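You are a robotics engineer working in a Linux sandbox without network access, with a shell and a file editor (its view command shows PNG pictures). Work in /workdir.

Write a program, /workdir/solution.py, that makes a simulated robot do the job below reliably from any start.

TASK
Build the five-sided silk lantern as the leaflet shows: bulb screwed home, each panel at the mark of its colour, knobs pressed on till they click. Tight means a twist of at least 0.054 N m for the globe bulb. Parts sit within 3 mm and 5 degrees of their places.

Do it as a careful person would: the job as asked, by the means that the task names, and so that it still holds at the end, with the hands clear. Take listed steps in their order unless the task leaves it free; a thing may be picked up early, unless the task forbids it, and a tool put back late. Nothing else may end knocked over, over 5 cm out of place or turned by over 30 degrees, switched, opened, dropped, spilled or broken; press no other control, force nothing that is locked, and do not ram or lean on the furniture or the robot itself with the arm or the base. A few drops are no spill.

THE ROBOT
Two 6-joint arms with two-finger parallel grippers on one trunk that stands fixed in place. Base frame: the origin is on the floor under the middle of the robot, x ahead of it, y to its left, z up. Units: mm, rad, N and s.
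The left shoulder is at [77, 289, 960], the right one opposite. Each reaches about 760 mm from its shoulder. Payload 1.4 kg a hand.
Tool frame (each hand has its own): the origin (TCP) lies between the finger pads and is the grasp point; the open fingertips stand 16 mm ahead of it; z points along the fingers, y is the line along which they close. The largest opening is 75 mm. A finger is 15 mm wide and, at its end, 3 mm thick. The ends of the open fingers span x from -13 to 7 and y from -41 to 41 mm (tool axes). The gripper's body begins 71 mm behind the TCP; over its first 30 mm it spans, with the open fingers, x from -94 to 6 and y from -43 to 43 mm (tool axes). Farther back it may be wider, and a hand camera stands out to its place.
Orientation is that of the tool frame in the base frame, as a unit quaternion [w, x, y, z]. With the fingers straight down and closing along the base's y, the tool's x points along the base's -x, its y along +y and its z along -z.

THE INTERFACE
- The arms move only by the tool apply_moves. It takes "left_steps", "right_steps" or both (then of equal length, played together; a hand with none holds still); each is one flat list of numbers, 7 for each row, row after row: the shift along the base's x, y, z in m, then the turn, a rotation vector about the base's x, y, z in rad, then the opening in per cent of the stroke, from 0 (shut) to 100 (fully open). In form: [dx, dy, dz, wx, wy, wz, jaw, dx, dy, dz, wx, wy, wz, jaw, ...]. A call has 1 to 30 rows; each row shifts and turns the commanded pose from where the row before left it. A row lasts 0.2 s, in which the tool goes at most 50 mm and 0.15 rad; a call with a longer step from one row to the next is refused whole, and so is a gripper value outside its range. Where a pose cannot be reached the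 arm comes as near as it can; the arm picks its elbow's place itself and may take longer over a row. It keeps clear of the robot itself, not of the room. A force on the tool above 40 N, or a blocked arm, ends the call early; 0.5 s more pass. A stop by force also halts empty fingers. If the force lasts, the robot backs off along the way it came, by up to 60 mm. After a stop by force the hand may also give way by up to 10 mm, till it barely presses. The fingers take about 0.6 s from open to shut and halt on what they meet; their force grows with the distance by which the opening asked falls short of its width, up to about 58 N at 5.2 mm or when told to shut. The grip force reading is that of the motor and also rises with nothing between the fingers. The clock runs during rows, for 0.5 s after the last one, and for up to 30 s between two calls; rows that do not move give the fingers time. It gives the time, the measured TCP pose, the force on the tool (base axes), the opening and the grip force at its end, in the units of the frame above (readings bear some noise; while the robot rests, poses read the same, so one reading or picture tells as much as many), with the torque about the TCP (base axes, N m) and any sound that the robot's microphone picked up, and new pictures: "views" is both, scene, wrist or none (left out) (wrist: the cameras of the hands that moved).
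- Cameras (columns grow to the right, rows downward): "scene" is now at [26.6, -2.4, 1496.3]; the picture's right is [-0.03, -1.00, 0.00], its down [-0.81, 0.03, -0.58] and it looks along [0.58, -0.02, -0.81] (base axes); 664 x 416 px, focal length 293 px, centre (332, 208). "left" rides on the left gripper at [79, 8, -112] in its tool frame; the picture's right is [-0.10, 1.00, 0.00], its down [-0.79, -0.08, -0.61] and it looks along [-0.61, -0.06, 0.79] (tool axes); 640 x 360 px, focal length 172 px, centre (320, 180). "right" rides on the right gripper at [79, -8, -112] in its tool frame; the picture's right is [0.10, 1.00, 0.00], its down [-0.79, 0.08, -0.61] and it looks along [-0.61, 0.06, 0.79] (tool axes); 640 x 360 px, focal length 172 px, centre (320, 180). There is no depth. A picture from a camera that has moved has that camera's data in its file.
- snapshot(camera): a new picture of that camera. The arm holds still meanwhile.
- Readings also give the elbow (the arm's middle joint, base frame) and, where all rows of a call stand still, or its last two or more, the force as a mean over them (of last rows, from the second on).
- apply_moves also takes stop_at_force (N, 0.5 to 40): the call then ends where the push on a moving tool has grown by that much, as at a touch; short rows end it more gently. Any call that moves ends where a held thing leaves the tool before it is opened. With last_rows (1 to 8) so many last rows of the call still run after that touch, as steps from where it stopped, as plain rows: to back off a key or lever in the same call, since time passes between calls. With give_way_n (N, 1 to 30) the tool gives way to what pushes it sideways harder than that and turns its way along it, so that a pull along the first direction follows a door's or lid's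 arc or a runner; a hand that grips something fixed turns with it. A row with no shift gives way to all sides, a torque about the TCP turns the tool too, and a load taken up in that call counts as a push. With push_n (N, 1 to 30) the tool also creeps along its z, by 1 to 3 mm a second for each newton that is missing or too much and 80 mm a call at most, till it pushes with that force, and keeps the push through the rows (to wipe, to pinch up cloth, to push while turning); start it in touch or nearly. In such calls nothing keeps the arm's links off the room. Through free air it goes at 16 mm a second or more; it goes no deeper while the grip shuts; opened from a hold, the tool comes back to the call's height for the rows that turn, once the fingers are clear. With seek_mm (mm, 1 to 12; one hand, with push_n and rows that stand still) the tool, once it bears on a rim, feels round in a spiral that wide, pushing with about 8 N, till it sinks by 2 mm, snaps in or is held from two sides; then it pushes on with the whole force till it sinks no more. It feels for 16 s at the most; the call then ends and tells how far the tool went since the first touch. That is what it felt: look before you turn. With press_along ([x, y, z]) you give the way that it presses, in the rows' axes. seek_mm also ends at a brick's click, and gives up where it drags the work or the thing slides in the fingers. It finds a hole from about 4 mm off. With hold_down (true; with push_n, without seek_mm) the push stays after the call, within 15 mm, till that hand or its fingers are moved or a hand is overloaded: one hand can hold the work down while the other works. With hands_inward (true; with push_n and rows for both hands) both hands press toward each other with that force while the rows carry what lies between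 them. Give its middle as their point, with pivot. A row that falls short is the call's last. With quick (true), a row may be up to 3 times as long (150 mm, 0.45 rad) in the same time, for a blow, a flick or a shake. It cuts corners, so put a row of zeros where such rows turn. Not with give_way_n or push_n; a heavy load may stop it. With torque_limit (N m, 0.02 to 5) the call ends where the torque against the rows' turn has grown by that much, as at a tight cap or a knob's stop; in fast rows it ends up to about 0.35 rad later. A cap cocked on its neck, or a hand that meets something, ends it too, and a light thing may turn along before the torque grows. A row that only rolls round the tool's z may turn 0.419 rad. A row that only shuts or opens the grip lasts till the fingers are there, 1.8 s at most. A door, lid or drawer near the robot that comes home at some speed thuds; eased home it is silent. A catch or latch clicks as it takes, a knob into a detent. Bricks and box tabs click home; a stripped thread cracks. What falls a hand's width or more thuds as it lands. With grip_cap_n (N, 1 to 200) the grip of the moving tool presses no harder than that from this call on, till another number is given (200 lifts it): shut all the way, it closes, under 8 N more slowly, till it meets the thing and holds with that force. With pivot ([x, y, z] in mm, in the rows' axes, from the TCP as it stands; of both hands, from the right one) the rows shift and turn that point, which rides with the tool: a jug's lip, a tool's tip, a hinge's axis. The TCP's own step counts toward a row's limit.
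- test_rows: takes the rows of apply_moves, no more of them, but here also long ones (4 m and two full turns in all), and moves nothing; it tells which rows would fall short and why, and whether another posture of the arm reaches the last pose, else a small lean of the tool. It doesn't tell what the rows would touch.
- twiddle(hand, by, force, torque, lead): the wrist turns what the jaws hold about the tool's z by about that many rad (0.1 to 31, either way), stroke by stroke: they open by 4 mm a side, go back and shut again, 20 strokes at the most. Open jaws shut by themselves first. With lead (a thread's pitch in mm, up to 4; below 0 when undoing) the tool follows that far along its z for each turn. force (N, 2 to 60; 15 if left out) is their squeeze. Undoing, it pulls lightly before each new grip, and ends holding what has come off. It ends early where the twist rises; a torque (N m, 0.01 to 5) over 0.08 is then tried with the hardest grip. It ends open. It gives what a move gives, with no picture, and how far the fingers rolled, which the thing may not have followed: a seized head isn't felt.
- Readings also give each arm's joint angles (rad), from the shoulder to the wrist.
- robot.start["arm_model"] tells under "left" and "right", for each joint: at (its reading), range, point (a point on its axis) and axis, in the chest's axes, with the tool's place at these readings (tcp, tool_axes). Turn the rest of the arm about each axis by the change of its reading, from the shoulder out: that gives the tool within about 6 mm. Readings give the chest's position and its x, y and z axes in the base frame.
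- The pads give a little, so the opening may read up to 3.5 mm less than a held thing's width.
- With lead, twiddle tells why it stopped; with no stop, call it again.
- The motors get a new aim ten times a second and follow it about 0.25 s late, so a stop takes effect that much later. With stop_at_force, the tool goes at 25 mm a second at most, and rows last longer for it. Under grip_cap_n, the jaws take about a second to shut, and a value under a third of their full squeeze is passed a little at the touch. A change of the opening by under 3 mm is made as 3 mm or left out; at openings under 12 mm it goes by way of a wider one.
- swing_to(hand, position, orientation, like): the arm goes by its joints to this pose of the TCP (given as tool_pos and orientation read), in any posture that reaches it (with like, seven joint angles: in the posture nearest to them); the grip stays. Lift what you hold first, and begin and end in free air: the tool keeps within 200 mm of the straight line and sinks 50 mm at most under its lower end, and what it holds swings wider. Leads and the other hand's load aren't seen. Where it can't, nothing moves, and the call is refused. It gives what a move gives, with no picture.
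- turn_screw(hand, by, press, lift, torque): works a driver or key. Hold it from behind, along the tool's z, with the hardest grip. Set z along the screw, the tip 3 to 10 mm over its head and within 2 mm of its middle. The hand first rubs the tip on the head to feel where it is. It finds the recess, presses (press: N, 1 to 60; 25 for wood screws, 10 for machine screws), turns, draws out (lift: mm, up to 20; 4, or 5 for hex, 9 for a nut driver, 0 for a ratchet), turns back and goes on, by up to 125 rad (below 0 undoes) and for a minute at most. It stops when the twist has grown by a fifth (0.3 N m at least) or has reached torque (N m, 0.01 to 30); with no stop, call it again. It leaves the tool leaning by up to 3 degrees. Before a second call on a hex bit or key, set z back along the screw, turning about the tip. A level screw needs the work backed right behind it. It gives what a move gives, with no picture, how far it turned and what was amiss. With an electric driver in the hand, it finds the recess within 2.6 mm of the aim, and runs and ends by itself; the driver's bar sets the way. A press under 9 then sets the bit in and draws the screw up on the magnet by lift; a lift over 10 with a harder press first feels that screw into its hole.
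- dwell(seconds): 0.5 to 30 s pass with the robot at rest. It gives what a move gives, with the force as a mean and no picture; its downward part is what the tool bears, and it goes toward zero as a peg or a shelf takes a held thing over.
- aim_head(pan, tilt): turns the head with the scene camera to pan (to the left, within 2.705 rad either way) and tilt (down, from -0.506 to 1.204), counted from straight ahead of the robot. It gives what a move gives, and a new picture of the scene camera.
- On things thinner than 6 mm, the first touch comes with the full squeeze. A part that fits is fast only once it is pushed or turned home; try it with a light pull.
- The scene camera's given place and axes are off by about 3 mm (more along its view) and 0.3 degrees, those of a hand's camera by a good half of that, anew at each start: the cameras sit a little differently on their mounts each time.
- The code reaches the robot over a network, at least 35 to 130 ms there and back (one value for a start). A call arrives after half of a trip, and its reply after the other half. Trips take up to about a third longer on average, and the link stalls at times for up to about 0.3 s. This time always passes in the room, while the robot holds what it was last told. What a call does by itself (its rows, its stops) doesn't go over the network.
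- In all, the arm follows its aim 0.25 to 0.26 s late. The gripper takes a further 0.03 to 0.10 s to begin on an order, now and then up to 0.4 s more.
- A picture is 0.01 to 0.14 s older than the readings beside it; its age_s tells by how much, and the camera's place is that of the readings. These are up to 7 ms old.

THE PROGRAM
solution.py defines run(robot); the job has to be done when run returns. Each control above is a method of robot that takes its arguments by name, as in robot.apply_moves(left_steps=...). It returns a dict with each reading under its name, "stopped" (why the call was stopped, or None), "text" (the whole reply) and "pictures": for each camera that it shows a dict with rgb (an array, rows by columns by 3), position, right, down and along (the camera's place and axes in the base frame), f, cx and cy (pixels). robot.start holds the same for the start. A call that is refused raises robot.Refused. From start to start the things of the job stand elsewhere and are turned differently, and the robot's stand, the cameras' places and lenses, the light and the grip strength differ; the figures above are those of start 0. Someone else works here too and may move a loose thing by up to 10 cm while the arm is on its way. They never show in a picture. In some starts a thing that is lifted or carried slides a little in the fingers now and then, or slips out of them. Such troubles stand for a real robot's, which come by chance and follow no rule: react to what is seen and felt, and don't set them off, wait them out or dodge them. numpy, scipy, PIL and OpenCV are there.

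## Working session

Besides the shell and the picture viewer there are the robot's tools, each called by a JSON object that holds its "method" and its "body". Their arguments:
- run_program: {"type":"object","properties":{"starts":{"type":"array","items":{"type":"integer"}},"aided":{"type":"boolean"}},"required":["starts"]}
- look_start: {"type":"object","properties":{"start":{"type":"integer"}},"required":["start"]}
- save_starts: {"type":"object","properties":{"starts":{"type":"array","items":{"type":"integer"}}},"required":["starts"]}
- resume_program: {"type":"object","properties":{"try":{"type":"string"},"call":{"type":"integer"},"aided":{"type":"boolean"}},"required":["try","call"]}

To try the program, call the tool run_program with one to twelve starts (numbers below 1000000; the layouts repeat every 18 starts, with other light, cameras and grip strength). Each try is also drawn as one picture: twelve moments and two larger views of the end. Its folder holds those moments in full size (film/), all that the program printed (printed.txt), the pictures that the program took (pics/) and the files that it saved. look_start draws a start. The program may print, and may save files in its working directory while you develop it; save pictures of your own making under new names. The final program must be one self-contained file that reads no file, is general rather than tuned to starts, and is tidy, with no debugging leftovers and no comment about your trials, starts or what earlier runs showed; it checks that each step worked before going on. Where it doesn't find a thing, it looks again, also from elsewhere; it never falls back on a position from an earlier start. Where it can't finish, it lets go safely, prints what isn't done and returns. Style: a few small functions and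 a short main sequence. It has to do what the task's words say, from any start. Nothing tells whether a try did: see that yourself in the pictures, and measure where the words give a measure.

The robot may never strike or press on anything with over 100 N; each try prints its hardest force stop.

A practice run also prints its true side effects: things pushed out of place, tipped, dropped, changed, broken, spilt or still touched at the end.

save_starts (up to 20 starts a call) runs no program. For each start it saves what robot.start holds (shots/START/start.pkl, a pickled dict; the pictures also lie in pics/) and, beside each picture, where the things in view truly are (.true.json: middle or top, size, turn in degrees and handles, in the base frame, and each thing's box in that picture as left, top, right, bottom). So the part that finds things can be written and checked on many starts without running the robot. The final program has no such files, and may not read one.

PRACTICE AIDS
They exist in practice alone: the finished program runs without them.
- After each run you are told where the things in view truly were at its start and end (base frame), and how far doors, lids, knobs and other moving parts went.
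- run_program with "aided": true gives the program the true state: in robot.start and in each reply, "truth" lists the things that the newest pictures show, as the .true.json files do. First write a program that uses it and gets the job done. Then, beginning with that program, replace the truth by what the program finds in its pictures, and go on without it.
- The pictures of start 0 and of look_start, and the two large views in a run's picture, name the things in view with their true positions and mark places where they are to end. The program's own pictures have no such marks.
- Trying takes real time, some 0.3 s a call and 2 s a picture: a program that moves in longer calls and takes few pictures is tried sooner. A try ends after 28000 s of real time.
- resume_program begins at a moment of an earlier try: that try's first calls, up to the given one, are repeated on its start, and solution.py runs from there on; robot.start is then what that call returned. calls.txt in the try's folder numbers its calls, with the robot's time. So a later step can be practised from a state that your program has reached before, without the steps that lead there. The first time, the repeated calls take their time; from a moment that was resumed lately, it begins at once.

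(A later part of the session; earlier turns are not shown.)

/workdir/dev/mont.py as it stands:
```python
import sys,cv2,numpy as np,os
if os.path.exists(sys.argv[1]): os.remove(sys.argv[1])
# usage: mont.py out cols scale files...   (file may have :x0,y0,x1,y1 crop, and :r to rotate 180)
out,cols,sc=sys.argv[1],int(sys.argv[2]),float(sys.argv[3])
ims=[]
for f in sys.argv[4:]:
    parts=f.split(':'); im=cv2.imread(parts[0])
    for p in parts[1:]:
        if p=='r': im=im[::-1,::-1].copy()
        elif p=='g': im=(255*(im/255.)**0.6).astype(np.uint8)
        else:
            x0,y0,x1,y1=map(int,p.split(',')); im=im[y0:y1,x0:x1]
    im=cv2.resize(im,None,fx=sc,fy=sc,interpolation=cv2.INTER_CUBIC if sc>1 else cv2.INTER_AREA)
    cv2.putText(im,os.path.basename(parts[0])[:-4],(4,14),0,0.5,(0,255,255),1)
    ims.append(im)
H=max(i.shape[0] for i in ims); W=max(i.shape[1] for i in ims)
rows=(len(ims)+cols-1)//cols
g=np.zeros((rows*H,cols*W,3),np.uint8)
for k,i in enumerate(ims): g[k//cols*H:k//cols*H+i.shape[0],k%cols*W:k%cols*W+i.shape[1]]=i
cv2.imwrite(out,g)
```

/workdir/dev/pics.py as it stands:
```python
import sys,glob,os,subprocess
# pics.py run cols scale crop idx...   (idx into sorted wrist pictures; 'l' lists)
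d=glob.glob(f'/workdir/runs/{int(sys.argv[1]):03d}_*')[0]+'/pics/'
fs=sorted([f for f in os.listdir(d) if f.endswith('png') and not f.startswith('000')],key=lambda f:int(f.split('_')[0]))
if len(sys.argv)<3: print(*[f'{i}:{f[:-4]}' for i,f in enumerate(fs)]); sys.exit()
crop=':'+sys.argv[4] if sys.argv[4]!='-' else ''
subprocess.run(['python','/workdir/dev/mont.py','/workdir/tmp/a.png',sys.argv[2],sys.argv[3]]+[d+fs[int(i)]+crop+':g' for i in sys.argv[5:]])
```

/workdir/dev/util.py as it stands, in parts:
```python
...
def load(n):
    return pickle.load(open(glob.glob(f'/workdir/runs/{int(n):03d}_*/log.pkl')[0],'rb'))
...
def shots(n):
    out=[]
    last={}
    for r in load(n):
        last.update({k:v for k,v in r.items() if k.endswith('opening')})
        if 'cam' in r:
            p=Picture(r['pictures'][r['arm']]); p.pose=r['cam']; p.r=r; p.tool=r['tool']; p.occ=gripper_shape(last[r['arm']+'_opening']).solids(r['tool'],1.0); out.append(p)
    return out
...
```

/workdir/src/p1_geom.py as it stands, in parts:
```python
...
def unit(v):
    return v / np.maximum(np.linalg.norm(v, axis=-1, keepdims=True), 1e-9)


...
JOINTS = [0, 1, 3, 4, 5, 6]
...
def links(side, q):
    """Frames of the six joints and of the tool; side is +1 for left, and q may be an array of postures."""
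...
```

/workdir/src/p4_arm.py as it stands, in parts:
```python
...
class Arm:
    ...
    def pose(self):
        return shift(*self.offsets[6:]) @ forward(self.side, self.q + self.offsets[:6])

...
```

{"method": "run_program", "body": {"starts": [1], "aided": true}}

```text
start 1: the program ran to its end; ended at 274 s after 199 calls; force stops 0; side effects: none; picture: runs/011_start1/film.png
truly, at the start (base frame, mm): lantern base middle [378.0, -112.0, 770.0], turned 84.0 degrees; grooved post middle [456.0, -280.0, 816.0], turned 172.0 degrees; blue silk panel middle [306.0, -347.0, 801.0], turned 12.0 degrees; grooved post middle [449.0, -324.0, 816.0], turned 172.0 degrees; red silk panel middle [322.0, -422.0, 801.0], turned 12.0 degrees; grooved post middle [442.0, -369.0, 816.0], turned 172.0 degrees; yellow silk panel middle [299.0, -316.0, 801.0], turned 12.0 degrees; grooved post middle [436.0, -413.0, 816.0], turned 172.0 degrees; green silk panel middle [314.0, -387.0, 801.0], turned 12.0 degrees; grooved post middle [429.0, -458.0, 816.0], turned 172.0 degrees; purple silk panel middle [329.0, -453.0, 801.0], turned 12.0 degrees; five-sided crown ring middle [386.0, 137.0, 745.0], turned -102.0 degrees; globe bulb middle [391.0, 316.0, 756.0], turned 115.0 degrees; brass ball knob middle [189.0, -122.0, 750.0], turned -76.0 degrees; brass ball knob middle [241.0, 152.0, 750.0], turned -52.0 degrees; brass ball knob middle [236.0, 61.0, 750.0], turned -118.0 degrees
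truly, at the end (base frame, mm): lantern base middle [378.0, -112.0, 770.0], turned 84.0 degrees; grooved post middle [442.0, -161.0, 832.0], turned -41.0 degrees; blue silk panel middle [306.0, -347.0, 801.0], turned 12.0 degrees; grooved post middle [451.0, -77.0, 832.0], turned 28.0 degrees; red silk panel middle [322.0, -422.0, 801.0], turned 12.0 degrees; grooved post middle [359.0, -179.0, 832.0], turned -113.0 degrees; yellow silk panel middle [299.0, -316.0, 801.0], turned 12.0 degrees; grooved post middle [232.0, 35.0, 751.0], turned -54.0 degrees; green silk panel middle [314.0, -387.0, 801.0], turned 12.0 degrees; grooved post middle [431.0, -453.0, 816.0], turned -160.0 degrees; purple silk panel middle [329.0, -453.0, 801.0], turned 12.0 degrees; five-sided crown ring middle [386.0, 137.0, 745.0], turned -102.0 degrees; globe bulb middle [391.0, 316.0, 756.0], turned 115.0 degrees; brass ball knob middle [189.0, -122.0, 750.0], turned -76.0 degrees; brass ball knob middle [241.0, 152.0, 750.0], turned -52.0 degrees; brass ball knob middle [235.0, 62.0, 750.0], turned -118.0 degrees
[30.55 13.71 32.62  3.01 -5.62 -0.46] F [ 3.   1.4 14.3] o 4.6
149 r down 4 [32.16 14.48 31.99  2.88 -6.09 -0.31] F [ 2.4  1.4 16.3] o 4.6
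150 r down 0 [41.6  17.87 30.37  3.33 -7.72 -0.43] F [ 3.5  1.2 16.3] o 4.6
151 r press 4 [51.37 23.54 26.75  4.01 -9.2  -0.49] F [ 4.   0.7 16.3] o 5.0
152 r press 8 [-35.88 -24.54 -41.87  -4.79   6.84  -0.53] F [2.1 0.7 6.1] o 4.6
153 r press 14 [-23.35 -12.22 -45.33  -2.81   4.83  -0.94] F [-0.  -0.5  0.8] o 4.6
154 r press 20 [-22.86 -11.44 -54.65  -3.     5.07  -0.91] F [ 0.3 -0.4  1.5] o 4.6
155 r relaxed [-22.09 -11.51 -30.19  -2.58   4.52  -0.9 ] F [-0.1 -0.1 -1.4] o 4.6
157 r open p [358.2 -49.1 859.4]  F [ 0.  -0.3 -0.9] o 31.7
159 see base 0.55 407 0.7 [-1.99  1.12  1.    0.05  0.1   0.26]
post 0 yaw 145 lean 10 0.8571428571428571
161 see post rack 0.37 243 0.68 [-0.06 -3.21 -1.08 -0.3  -0.06 -0.14]
163 see post 0.46 63 0.74 [ 4.51 -5.08  0.19 -1.81  3.24 -0.09]
170 r at p [ 435.4 -459.   859.2] [-0.12 -0.56  1.11 -0.04 -0.12 -0.1 ] F [ 0.4 -0.5  1.4] o 31.7
171 r gripped p [ 435.3 -458.9  858.3] [-0.22 -0.46  0.21  0.01 -0.02 -0.1 ] F [-0.3  0.1  0.6] o 0.0
173 held 27 0.34 [ 7.38  4.11 -1.65 -0.5   3.67  0.01] sd [0.88 0.73 1.88 0.85 1.01 0.16]
175 see base 0.55 371 0.72 [-3.78 -0.26 -2.3  -0.15  0.19  0.24]
175 held 11 0.14 [ 0.88  1.09 -0.16 -0.27  0.32  0.  ] sd [0.58 0.45 0.97 0.39 0.49 0.11]
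177 see base 0.53 286 0.64 [-0.24 -0.34 -0.34 -0.13  0.09 -0.2 ]
177 held 20 0.25 [ 0.5   2.28 -0.05 -0.51  0.21  0.  ] sd [0.55 0.44 0.97 0.39 0.48 0.11]
183 r settled [-0.94  0.49 17.2   0.    0.12  0.06] F [ 2.2  1.1 -0.7] o 0.0
184 r down 12 [ 0.28 -1.33 10.94 -0.17 -0.    0.12] F [-0.4  0.5  1.1] o 0.0
185 r down 8 [-0.89  0.24  8.15 -0.21  0.28 -0.01] F [1.  0.2 1. ] o 0.0
186 r down 4 [-0.46 -0.92  2.9  -0.01  0.15 -0.19] F [ 0.5 -0.1  0.9] o 0.0
187 r down 0 [-1.34 -0.33 -1.88 -0.21  0.09  0.18] F [-0.8 -0.3  0.5] o 0.0
188 r press 4 [-6.79 -3.94 -9.39 -0.99  1.31  0.18] F [0.  0.1 0.9] o 0.0
189 r press 8 [-11.08  -8.72 -16.64  -1.92   1.97   0.23] F [ 0.1 -0.1  0.8] o 0.0
190 r press 14 [-17.13 -13.62 -26.82  -2.82   3.07   0.21] F [ 0.1 -0.1  1. ] o 0.0
191 r press 20 [-20.03 -16.62 -35.36  -3.36   3.59   0.19] F [0.3 0.2 0.6] o 0.0
192 r relaxed [-10.22  -9.03 -18.6   -2.1    1.94   0.23] F [-0.3  0.1 -0.6] o 0.0
194 r open p [ 310.5 -112.3  856.7]  F [ 0.1  0.1 -0.8] o 32.0
196 see base 0.44 362 0.61 [-1.08  1.07  0.47  0.08 -0.02  0.15]
198 see base 0.49 413 0.61 [-0.29  1.38 -1.14 -0.04  0.29 -0.23]
```

```bash
cd /workdir; head -125 runs/011_start1/printed.txt
```

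```text
4 see base 0.5 325 0.96 [-5.96 -4.65 -4.66 -0.15  3.3  -3.11]
post 2 yaw 105 lean 30 0.6666666666666666
6 see post rack 0.58 360 0.92 [ 6.6  -4.81  5.42 -1.09 -0.99  0.06]
8 see post 0.6 74 0.82 [ 1.38  0.81  0.09 -0.   -0.1   0.05]
15 r at p [ 455.  -279.9  857.2] [-0.2   0.52 -0.65  0.1  -0.07 -0.06] F [-0.1  0.8  1.3] o 31.8
16 r gripped p [ 455.1 -279.8  857.1] [-0.1   0.62 -0.75 -0.03 -0.09  0.01] F [-0.4 -0.   1.8] o 21.6
18 held 72 0.79 [ 1.21 -0.66 -1.84  0.16  0.52 -0.  ] sd [0.21 1.01 1.32 1.07 0.22 0.13]
20 see base 0.6 232 0.89 [-6.31  5.76 -0.75  0.42  0.7   0.5 ]
20 held 41 0.45 [ 0.03  0.55  0.07  0.07 -0.02 -0.  ] sd [0.39 0.64 0.93 0.55 0.28 0.13]
22 see base 0.58 220 0.85 [ 0.32  0.03  0.05  0.05 -0.06  0.14]
22 held 54 0.59 [-0.08 -0.28  0.74  0.2  -0.05 -0.  ] sd [0.3  0.6  0.85 0.54 0.25 0.13]
28 r settled [-1.18 -0.96 16.16 -0.07  0.16 -0.04] F [ 2.6  0.1 -1.1] o 21.6
29 r down 12 [-0.32  0.55 12.23 -0.02  0.08  0.07] F [-1.  -0.6  1.9] o 21.6
30 r down 8 [ 0.17 -1.43  5.29 -0.1   0.03  0.08] F [0.9 0.  0.1] o 21.6
31 r down 4 [-0.6   0.34  3.1  -0.09  0.08  0.23] F [-0.7 -0.6  1.3] o 21.6
32 r down 0 [ 0.35 -1.3   0.32 -0.09  0.22 -0.14] F [-0.4 -1.2  4.2] o 21.6
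33 r press 4 [ 0.3  -0.73 -0.06  0.02  0.25 -0.36] F [-0.3 -0.8  9. ] o 21.6
34 r press 8 [ 0.18 -1.39 -0.78 -0.01  0.38 -0.54] F [-0.7 -1.  13.5] o 21.6
35 r press 14 [ 0.1  -0.35 -1.5   0.   -0.06 -0.44] F [-1.2 -1.2 18.9] o 21.4
36 r press 20 [-1.51 -1.59 -4.25 -0.02  0.18 -0.55] F [-1.7 -1.2 23.3] o 21.4
37 r relaxed [ 2.77  2.03  0.02  0.89 -0.47 -0.51] F [-0.9 -0.9  5.8] o 21.4
38 r pull -6 [ 2.7   3.4   0.74  1.05 -0.49 -0.49] F [-1.3 -0.9 -0.6] o 21.4
39 r pull -12 [ 4.74  5.26  7.05  1.38 -0.51 -0.53] F [-1.2 -0.9 -1.7] o 21.4
41 r relaxed [ 2.92  4.86  0.15  1.25 -0.38 -0.46] F [-1.3 -0.6  5.5] o 21.4
43 r open p [ 444.4 -158.7  872.4]  F [-0.7 -0.2  1.2] o 32.5
45 see base 0.58 261 0.82 [ 0.42 -0.74 -0.12 -0.05 -0.11 -0.17]
post 3 yaw 290 lean 20 0.3276203418206513
47 see post rack 0.36 230 0.79 [-4.86 -1.62  0.93 -0.41  0.79 -0.68]
49 see post 0.73 60 0.87 [ 0.42 -0.39  0.03  0.29 -0.01 -0.02]
56 r at p [ 446.8 -326.5  855.6] [-1.79 -0.16 -2.26  0.03  0.08 -0.14] F [-0.2 -0.5  0.6] o 32.5
57 r gripped p [ 447.7 -326.4  855.7] [-0.89 -0.08 -2.18  0.13 -0.15 -0.18] F [-0.5  0.1  4. ] o 21.6
59 held 79 0.91 [-0.98  0.35  0.36 -0.24 -1.33  0.  ] sd [0.27 0.88 1.51 0.92 0.26 0.11]
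61 see base 0.58 271 0.9 [ 5.67 -0.15  0.18  0.35 -0.53  0.48]
61 held 76 0.89 [-1.91  0.42  0.47 -0.19 -0.57  0.  ] sd [0.43 0.33 0.89 0.32 0.44 0.11]
63 see base 0.59 258 0.88 [ 0.93 -2.47  0.77  0.1   0.01 -0.32]
63 held 75 0.88 [-0.11 -0.    0.16  0.03  0.12 -0.  ] sd [0.43 0.32 0.87 0.32 0.43 0.11]
69 r settled [-0.66 -1.12 15.89 -0.15  0.2  -0.04] F [-0.1 -0.1 -0.2] o 21.6
70 r down 12 [-2.29  0.33 13.37 -0.19  0.4   0.18] F [1.8 0.6 8.6] o 21.6
71 r down 8 [-0.83 -1.7  13.8  -0.07  0.05 -0.2 ] F [1.  1.4 4. ] o 21.6
72 r down 4 [-2.57  0.29 12.98 -0.15  0.2   0.51] F [0.6 0.2 8.6] o 21.6
73 r down 0 [-0.17 -0.06  9.65  0.2  -0.11  0.14] F [0.3 2.  2. ] o 21.6
74 r press 4 [-0.36  0.   -1.15  0.05  0.19  0.03] F [-0.3  0.2  8.6] o 21.6
75 r press 8 [-0.83 -0.04 -1.67  0.02  0.29 -0.11] F [-0.8  0.2 13.1] o 21.6
76 r press 14 [-1.38 -0.1  -2.48 -0.02  0.38 -0.09] F [-0.8  0.1 20. ] o 21.6
77 r press 20 [-3.32 -1.55 -4.03 -0.22  0.69 -0.01] F [-1.3 -0.5 25. ] o 21.6
78 r relaxed [-0.13  0.3  -0.84  0.11  0.11 -0.01] F [-1.4 -0.4  6.5] o 21.6
79 r pull -6 [ 0.22  0.88  0.07  0.28  0.02 -0.01] F [-1.3 -0.2 -0.6] o 21.6
80 r pull -12 [ 0.95  1.03  2.88  0.3  -0.05 -0.04] F [-1.2 -0.5 -2.2] o 21.6
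82 r relaxed [-0.23  0.89 -0.84  0.21  0.17 -0.11] F [-1.8 -0.6  5.9] o 21.6
84 r open p [449.9 -78.3 864.6]  F [-1.  -0.5  1. ] o 31.7
86 see base 0.59 365 0.92 [-0.3   0.24 -0.58  0.1   0.1  -0.02]
post 1 yaw 245 lean 0 0.9566458896657537
88 see post rack 0.64 356 0.85 [-4.57  2.51  0.09 -0.33  0.63 -0.24]
90 see post 0.66 73 0.81 [ 0.81  2.12  0.03 -0.    0.11  0.13]
  [97 apply_moves]  the right forearm leant on something, up to 4 N
97 r at p [ 445.9 -368.8  865. ] [ 5.18 -1.42  6.99 -0.06 -1.54  0.05] F [1.4 0.6 1.4] o 31.7
  [98 apply_moves]  the right forearm leant on something, up to 6 N
98 r gripped p [ 446.2 -367.6  864.8] [ 5.42 -0.21  6.8   0.15 -1.61  0.13] F [-0.5  0.5  1.9] o 21.8
  [99 apply_moves]  the right forearm leant on something, up to 6 N
100 held 82 0.93 [ 2.66 -0.37  0.5   0.4   0.71 -0.  ] sd [0.3  0.49 1.74 0.6  0.34 0.1 ]
102 see base 0.73 334 0.84 [-2.37  4.36 -0.84 -0.06  0.17  0.19]
102 held 75 0.86 [-0.03 -0.01  0.   -0.06  0.06 -0.  ] sd [0.28 0.31 0.96 0.33 0.32 0.1 ]
104 see base 0.65 307 0.82 [-0.07 -0.06 -0.06 -0.12 -0.12 -0.11]
104 held 73 0.84 [-0.11 -0.11  0.1   0.06 -0.05 -0.  ] sd [0.33 0.33 0.96 0.34 0.34 0.1 ]
109 r settled [ 0.44  0.01 17.35 -0.02 -0.04  0.  ] F [ 1.8  0.9 -0.3] o 21.6
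110 r down 12 [-2.39 -1.12 13.03 -0.18  0.3   0.04] F [0.4 0.  2.5] o 21.6
111 r down 8 [-2.15 -2.58 12.7  -0.22  0.38 -0.43] F [-0.9 -0.2  6.9] o 21.6
112 r down 4 [-2.18 -1.14 12.73 -0.36  0.23  0.07] F [-1.2  0.  11.5] o 21.6
113 r down 0 [-0.55 -1.7  -1.14 -0.42  0.51 -0.21] F [-0.6  0.5  6.8] o 21.6
114 r press 4 [-0.87 -1.5  -1.46 -0.43  0.57 -0.17] F [-0.3  0.2 11.6] o 21.6
115 r press 8 [-0.9  -2.04 -1.65 -0.45  0.53 -0.05] F [-0.3  0.3 16.3] o 21.6
116 r press 14 [-1.59 -2.51 -2.07 -0.5   0.52 -0.02] F [-0.7  0.6 21.7] o 21.6
117 r press 20 [-5.05 -5.26 -6.25 -0.93  1.08 -0.07] F [-1.3  0.4 25.6] o 21.6
118 r relaxed [ 0.22 -2.07 -1.23 -0.36  0.03 -0.01] F [-1.4  0.   7.7] o 21.6
120 r open p [ 355.  -179.5  873.9]  F [-0.4 -0.   1.5] o 31.7
122 see base 0.78 428 0.81 [ 0.03 -1.3  -0.36  0.21  0.06 -0.09]
post 4 yaw 265 lean 10 0.8044229897053389
124 see post rack 0.56 316 0.82 [ 3.41 -4.55  1.21 -0.23 -0.36 -0.18]
126 see post 0.11 24 0.34 [ 0.19  4.26 -0.14  0.12  2.85  0.2 ]
133 r at p [ 461.4 -422.   876.5] [26.67 -7.73 18.37 -1.85 -6.69  0.01] F [0.8 0.5 9.7] o 31.8
134 r gripped p [ 451.8 -419.9  875.7] [17.03 -5.67 17.52 -1.6  -4.45 -0.04] F [-0.3  0.4 13.7] o 23.0
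  [135 apply_moves] stopped in row 9 (right hand): the held thing left the tool; the commanded pose is now the measured one stopped in row 9 (right hand): the held thing left the tool; the commanded pose is now the measured one
136 held 24 0.28 [ 0.   -2.96  0.62  0.97  0.56 -0.  ] sd [0.38 0.81 1.88 0.89 0.44 0.12]
138 see base 0.64 460 0.84 [ 1.99  0.23 -0.52  0.23  0.16  0.1 ]
138 held 25 0.29 [ 1.75 -2.66  0.09  0.62  0.72 -0.01] sd [0.61 0.33 0.97 0.27 0.51 0.13]
140 see base 0.68 473 0.85 [ 0.99 -0.28  0.06  0.18  0.07 -0.06]
140 held 17 0.2 [-0.15 -2.15  0.26  0.46 -0.06 -0.  ] sd [0.7  0.33 0.96 0.27 0.53 0.13]
146 r settled [ 7.73  5.62 34.91  1.53 -1.89 -0.01] F [ 1.1  1.1 13.6] o 4.6
147 r down 12 [11.42  9.33 34.38  1.82 -2.72  0.24] F [ 0.7  0.3 13.5] o 4.6
148 r down 8 [30.55 13.71 32.62  3.01 -5.62 -0.46] F [ 3.   1.4 14.3] o 4.6
149 r down 4 [32.16 14.48 31.99  2.88 -6.09 -0.31] F [ 2.4  1.4 16.3] o 4.6
150 r down 0 [41.6  17.87 30.37  3.33 -7.72 -0.43] F [ 3.5  1.2 16.3] o 4.6
151 r press 4 [51.37 23.54 26.75  4.01 -9.2  -0.49] F [ 4.   0.7 16.3] o 5.0
152 r press 8 [-35.88 -24.54 -41.87  -4.79   6.84  -0.53] F [2.1 0.7 6.1] o 4.6
153 r press 14 [-23.35 -12.22 -45.33  -2.81   4.83  -0.94] F [-0.  -0.5  0.8] o 4.6
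154 r press 20 [-22.86 -11.44 -54.65  -3.     5.07  -0.91] F [ 0.3 -0.4  1.5] o 4.6
155 r relaxed [-22.09 -11.51 -30.19  -2.58   4.52  -0.9 ] F [-0.1 -0.1 -1.4] o 4.6
157 r open p [358.2 -49.1 859.4]  F [ 0.  -0.3 -0.9] o 31.7
159 see base 0.55 407 0.7 [-1.99  1.12  1.    0.05  0.1   0.26]
post 0 yaw 145 lean 10 0.8571428571428571
161 see post rack 0.37 243 0.68 [-0.06 -3.21 -1.08 -0.3  -0.06 -0.14]
163 see post 0.46 63 0.74 [ 4.51 -5.08  0.19 -1.81  3.24 -0.09]
170 r at p [ 435.4 -459.   859.2] [-0.12 -0.56  1.11 -0.04 -0.12 -0.1 ] F [ 0.4 -0.5  1.4] o 31.7
171 r gripped p [ 435.3 -458.9  858.3] [-0.22 -0.46  0.21  0.01 -0.02 -0.1 ] F [-0.3  0.1  0.6] o 0.0
173 held 27 0.34 [ 7.38  4.11 -1.65 -0.5   3.67  0.01] sd [0.88 0.73 1.88 0.85 1.01 0.16]
175 see base 0.55 371 0.72 [-3.78 -0.26 -2.3  -0.15  0.19  0.24]
175 held 11 0.14 [ 0.88  1.09 -0.16 -0.27  0.32  0.  ] sd [0.58 0.45 0.97 0.39 0.49 0.11]
177 see base 0.53 286 0.64 [-0.24 -0.34 -0.34 -0.13  0.09 -0.2 ]
177 held 20 0.25 [ 0.5   2.28 -0.05 -0.51  0.21  0.  ] sd [0.55 0.44 0.97 0.39 0.48 0.11]
183 r settled [-0.94  0.49 17.2   0.    0.12  0.06] F [ 2.2  1.1 -0.7] o 0.0
184 r down 12 [ 0.28 -1.33 10.94 -0.17 -0.    0.12] F [-0.4  0.5  1.1] o 0.0
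185 r down 8 [-0.89  0.24  8.15 -0.21  0.28 -0.01] F [1.  0.2 1. ] o 0.0
186 r down 4 [-0.46 -0.92  2.9  -0.01  0.15 -0.19] F [ 0.5 -0.1  0.9] o 0.0
187 r down 0 [-1.34 -0.33 -1.88 -0.21  0.09  0.18] F [-0.8 -0.3  0.5] o 0.0
188 r press 4 [-6.79 -3.94 -9.39 -0.99  1.31  0.18] F [0.  0.1 0.9] o 0.0
189 r press 8 [-11.08  -8.72 -16.64  -1.92   1.97   0.23] F [ 0.1 -0.1  0.8] o 0.0
190 r press 14 [-17.13 -13.62 -26.82  -2.82   3.07   0.21] F [ 0.1 -0.1  1. ] o 0.0
191 r press 20 [-20.03 -16.62 -35.36  -3.36   3.59   0.19] F [0.3 0.2 0.6] o 0.0
192 r relaxed [-10.22  -9.03 -18.6   -2.1    1.94   0.23] F [-0.3  0.1 -0.6] o 0.0
194 r open p [ 310.5 -112.3  856.7]  F [ 0.1  0.1 -0.8] o 32.0
196 see base 0.44 362 0.61 [-1.08  1.07  0.47  0.08 -0.02  0.15]
198 see base 0.49 413 0.61 [-0.29  1.38 -1.14 -0.04  0.29 -0.23]
```

View /workdir/runs/011_start1/film.png

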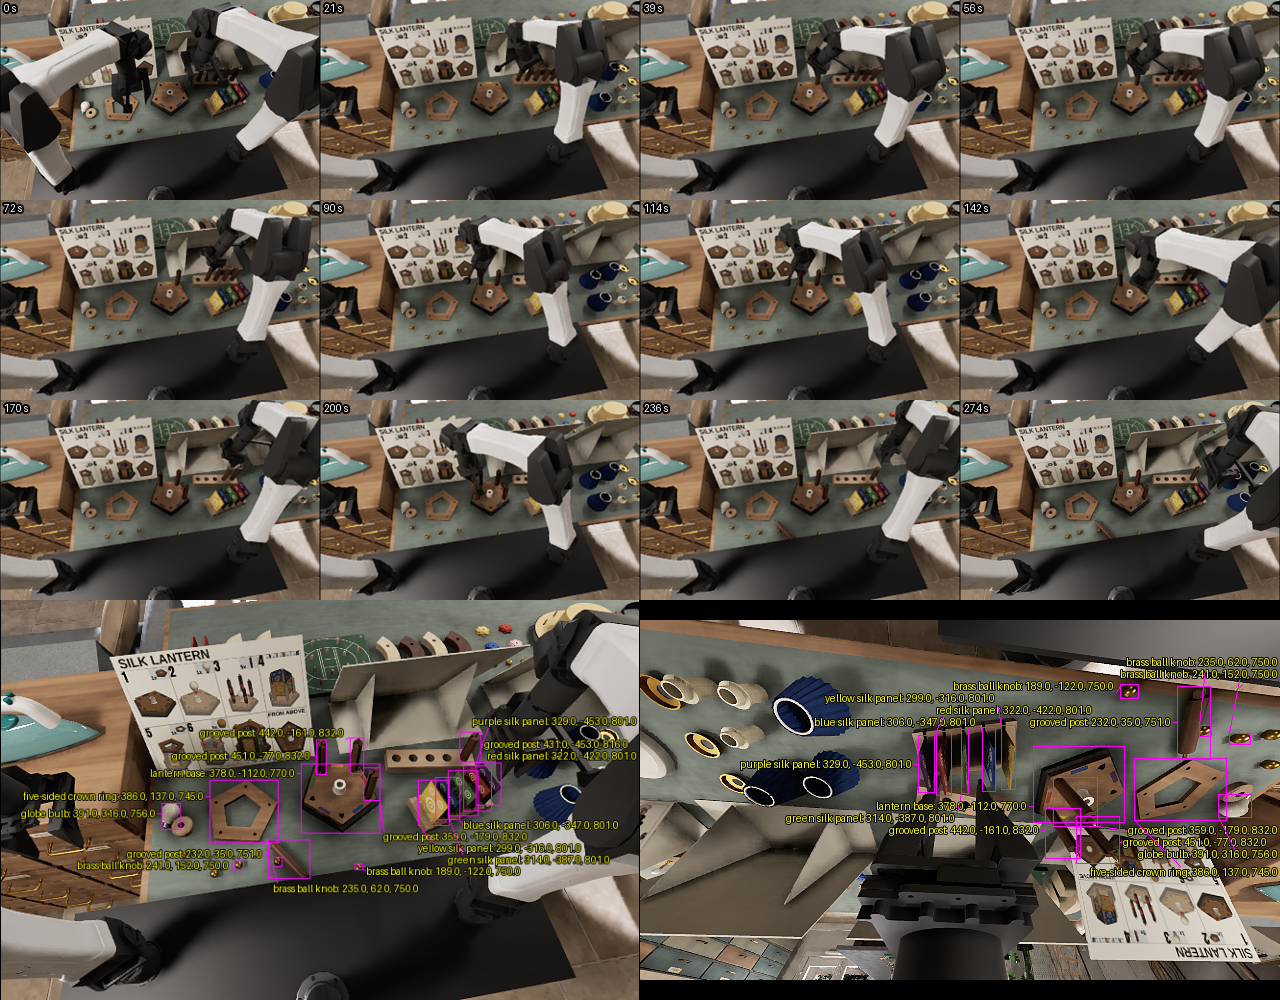

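```bash
cd /workdir; python dev/pics.py 11; python dev/pics.py 11 2 1.5 - 15 16 17 22 23 24
```

```text
0:004_right 1:007_right 2:009_right 3:021_right 4:024_right 5:026_right 6:051_right 7:055_right 8:057_right 9:059_right 10:072_right 11:075_right 12:077_right 13:102_right 14:105_right 15:108_right 16:110_right 17:121_right 18:124_right 19:126_right 20:143_right 21:146_right 22:149_right 23:151_right 24:162_right 25:165_right 26:167_right 27:185_right 28:188_right 29:190_right 30:193_right 31:204_right 32:206_right 33:208_right 34:226_right 35:229_right 36:231_right
```

View /workdir/tmp/a.png

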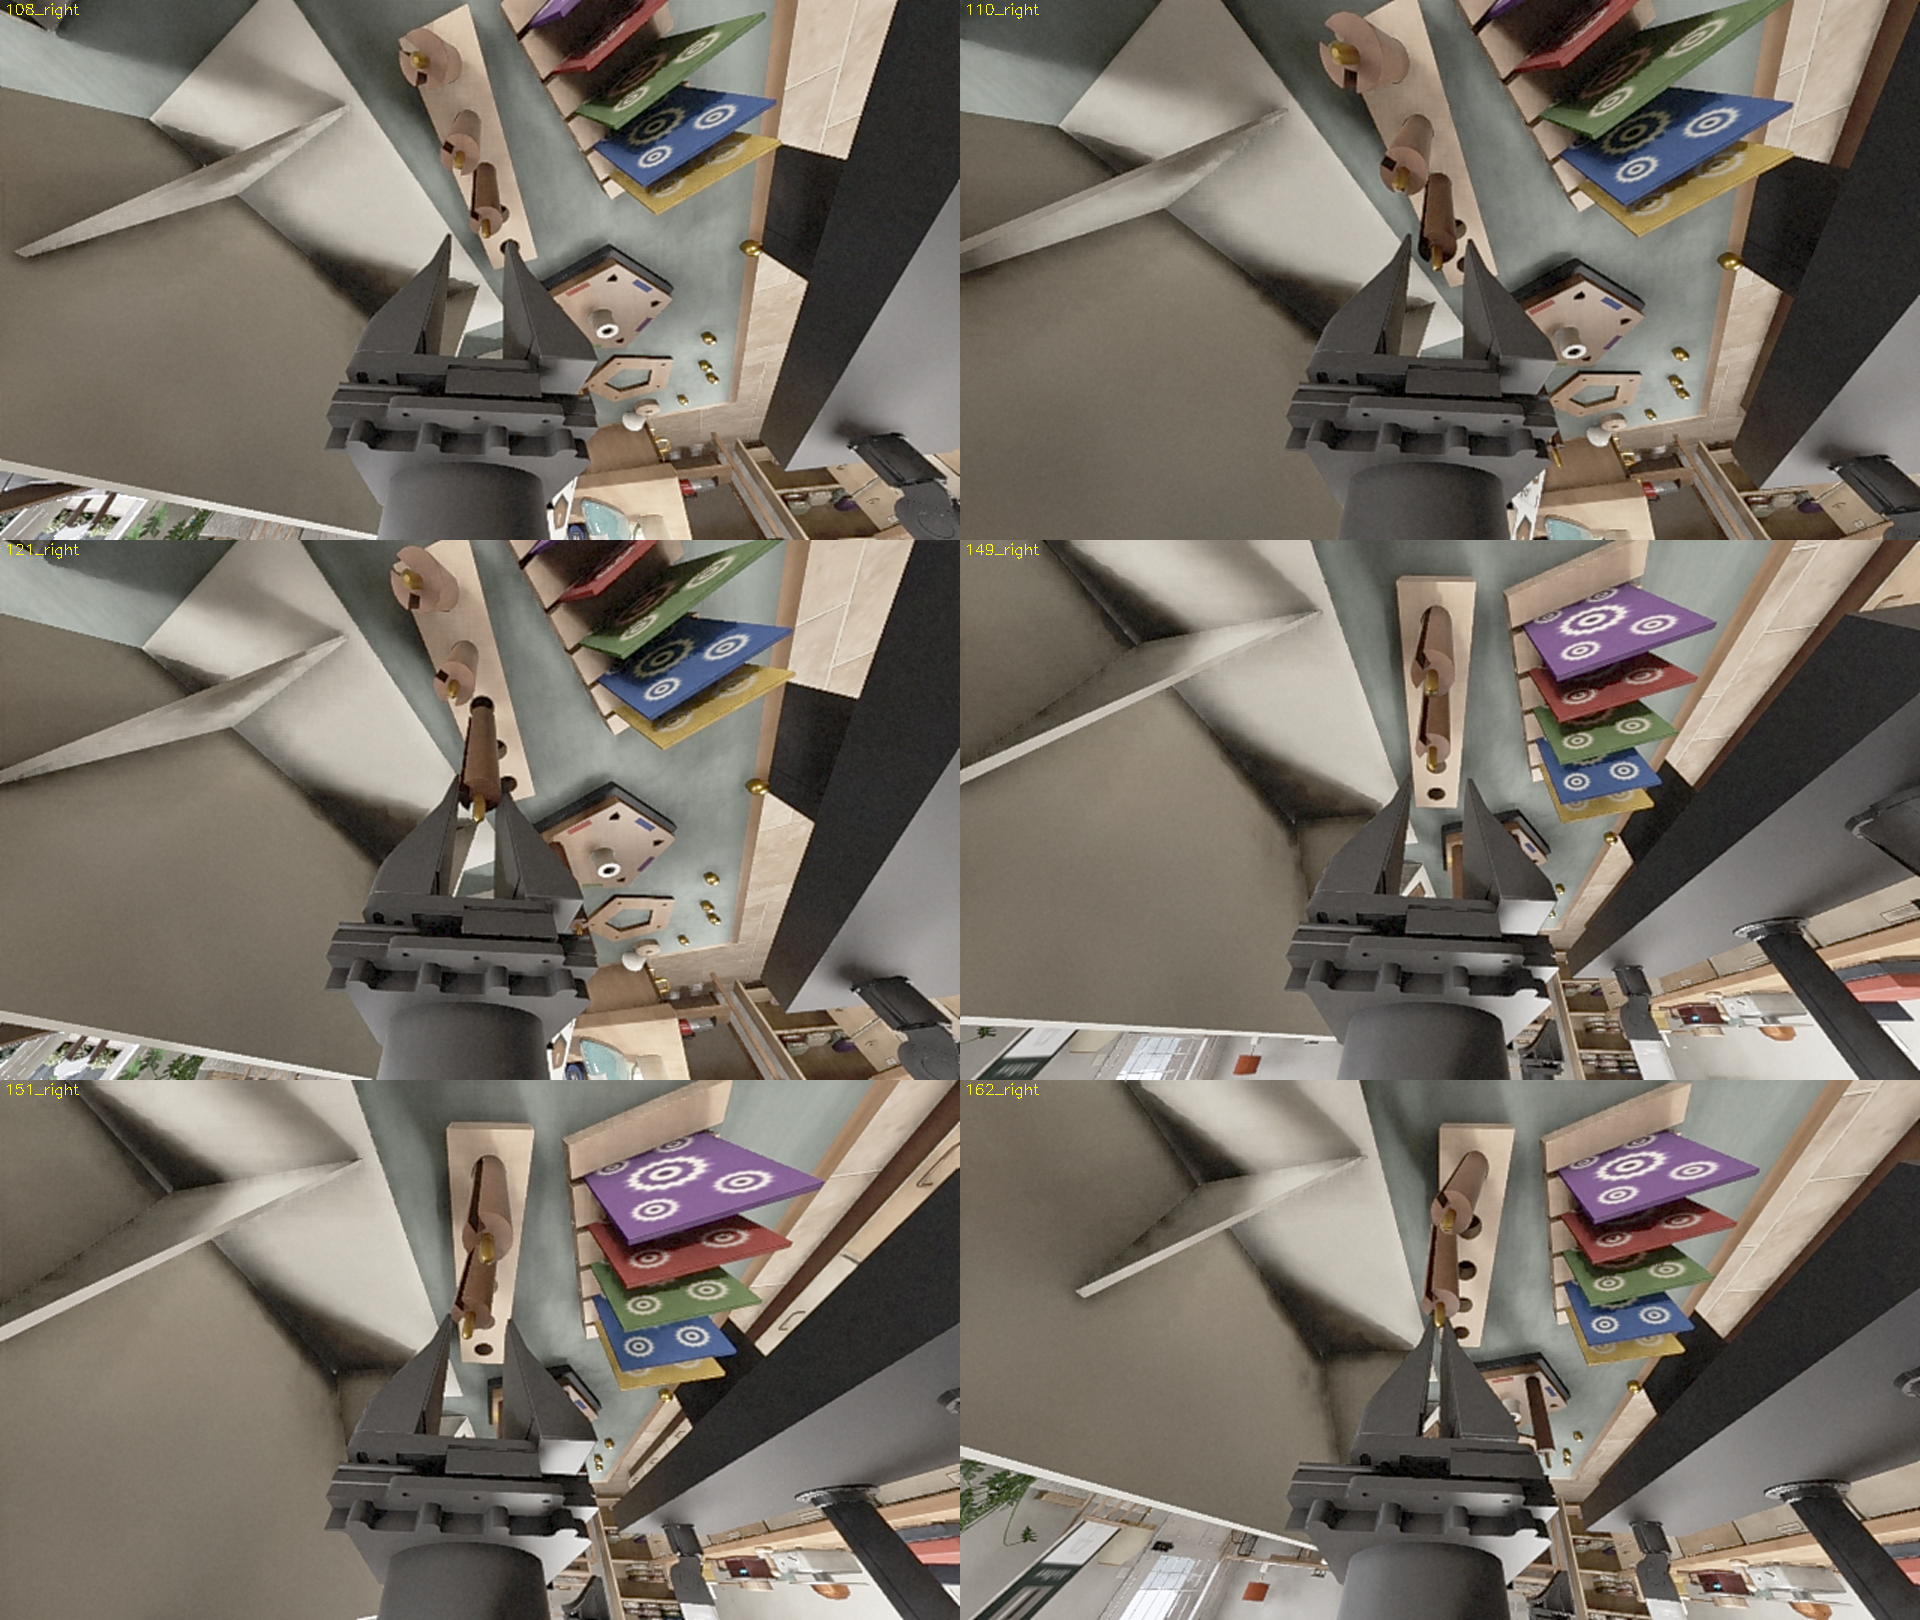

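```bash
cd /workdir; cat > dev/a23.py <<'EOF'
from util import *
from scipy.optimize import least_squares
S=shots(11); Lg=load(11)
# easel edge pixels (from the montage, scale 1.5)
obs={15:[(0,468),(370,540)],16:[(0,500),(200,540)],17:[(0,1020-540),(370,1080-540)],22:[(0,1022-540),(410,1043-540)],23:[(0,1590-1080),(380,1606-1080)],24:[(0,1452-1080),(345,1545-1080)]}
del obs[16],obs[23]
def res(x):
    out=[]
    for i,o in obs.items():
        p=S[i]; a=np.array([x[0],-200,x[2]]); b=np.array([x[1],-500,x[2]])
        n=unit(np.cross(a-p.eye,b-p.eye))
        for u in o:
            ray=unit(p.pose[:3,:3]@np.r_[(np.array(u)/1.5-p.centre)/p.focal,1]); out.append(n@ray*170)
    return out
r=least_squares(res,[560,560,1000]); print(r.x,r.fun)
for i in (97,98,99,133):
    r=Lg[i]; q=np.array(r['right_joint angles'])[JOINTS]; off=[n for k in range(i,0,-1) for n in Lg[k].get('notes',[])][0][3]
    F=links(-1,q+off[:6]); print(i,q,[ (f[:3,3]+off[6:]).round() for f in F[3:]],F[4][:3,0])
EOF
cd dev; python a23.py; cd ..; python dev/mont.py tmp/a.png 2 3 runs/011_start1/film/04_72s.png:330,0,664,220:g runs/011_start1/film/03_56s.png:200,0,534,220:g runs/011_start1/film/00_0s.png:100,0,434,220:g runs/011_start1/film/09_200s.png:200,0,534,220:g
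```

```text
[ 527.99  536.27 1007.18] [ 0.72  0.11 -0.86 -0.06  0.37 -0.39 -0.08 -0.01]
97 [-0.08  0.65  1.43  1.1   1.58 -1.  ] [array([ 465., -332., 1105.]), array([ 466., -332., 1031.]), array([ 466., -332., 1031.]), array([ 445., -369.,  865.])] [ 1.   -0.09  0.02]
98 [-0.07  0.65  1.43  1.09  1.58 -1.  ] [array([ 465., -331., 1106.]), array([ 467., -331., 1032.]), array([ 467., -331., 1032.]), array([ 446., -368.,  865.])] [ 1.   -0.09  0.02]
99 [-0.08  0.62  1.29  1.27  1.57 -1.  ] [array([ 466., -332., 1152.]), array([ 467., -332., 1078.]), array([ 467., -332., 1078.]), array([ 445., -368.,  911.])] [ 1.   -0.09  0.02]
133 [-0.25  0.57  1.5   1.01  1.41 -1.52] [array([ 437., -400., 1120.]), array([ 445., -402., 1046.]), array([ 445., -402., 1046.]), array([ 461., -423.,  876.])] [ 0.96 -0.26  0.12]
```

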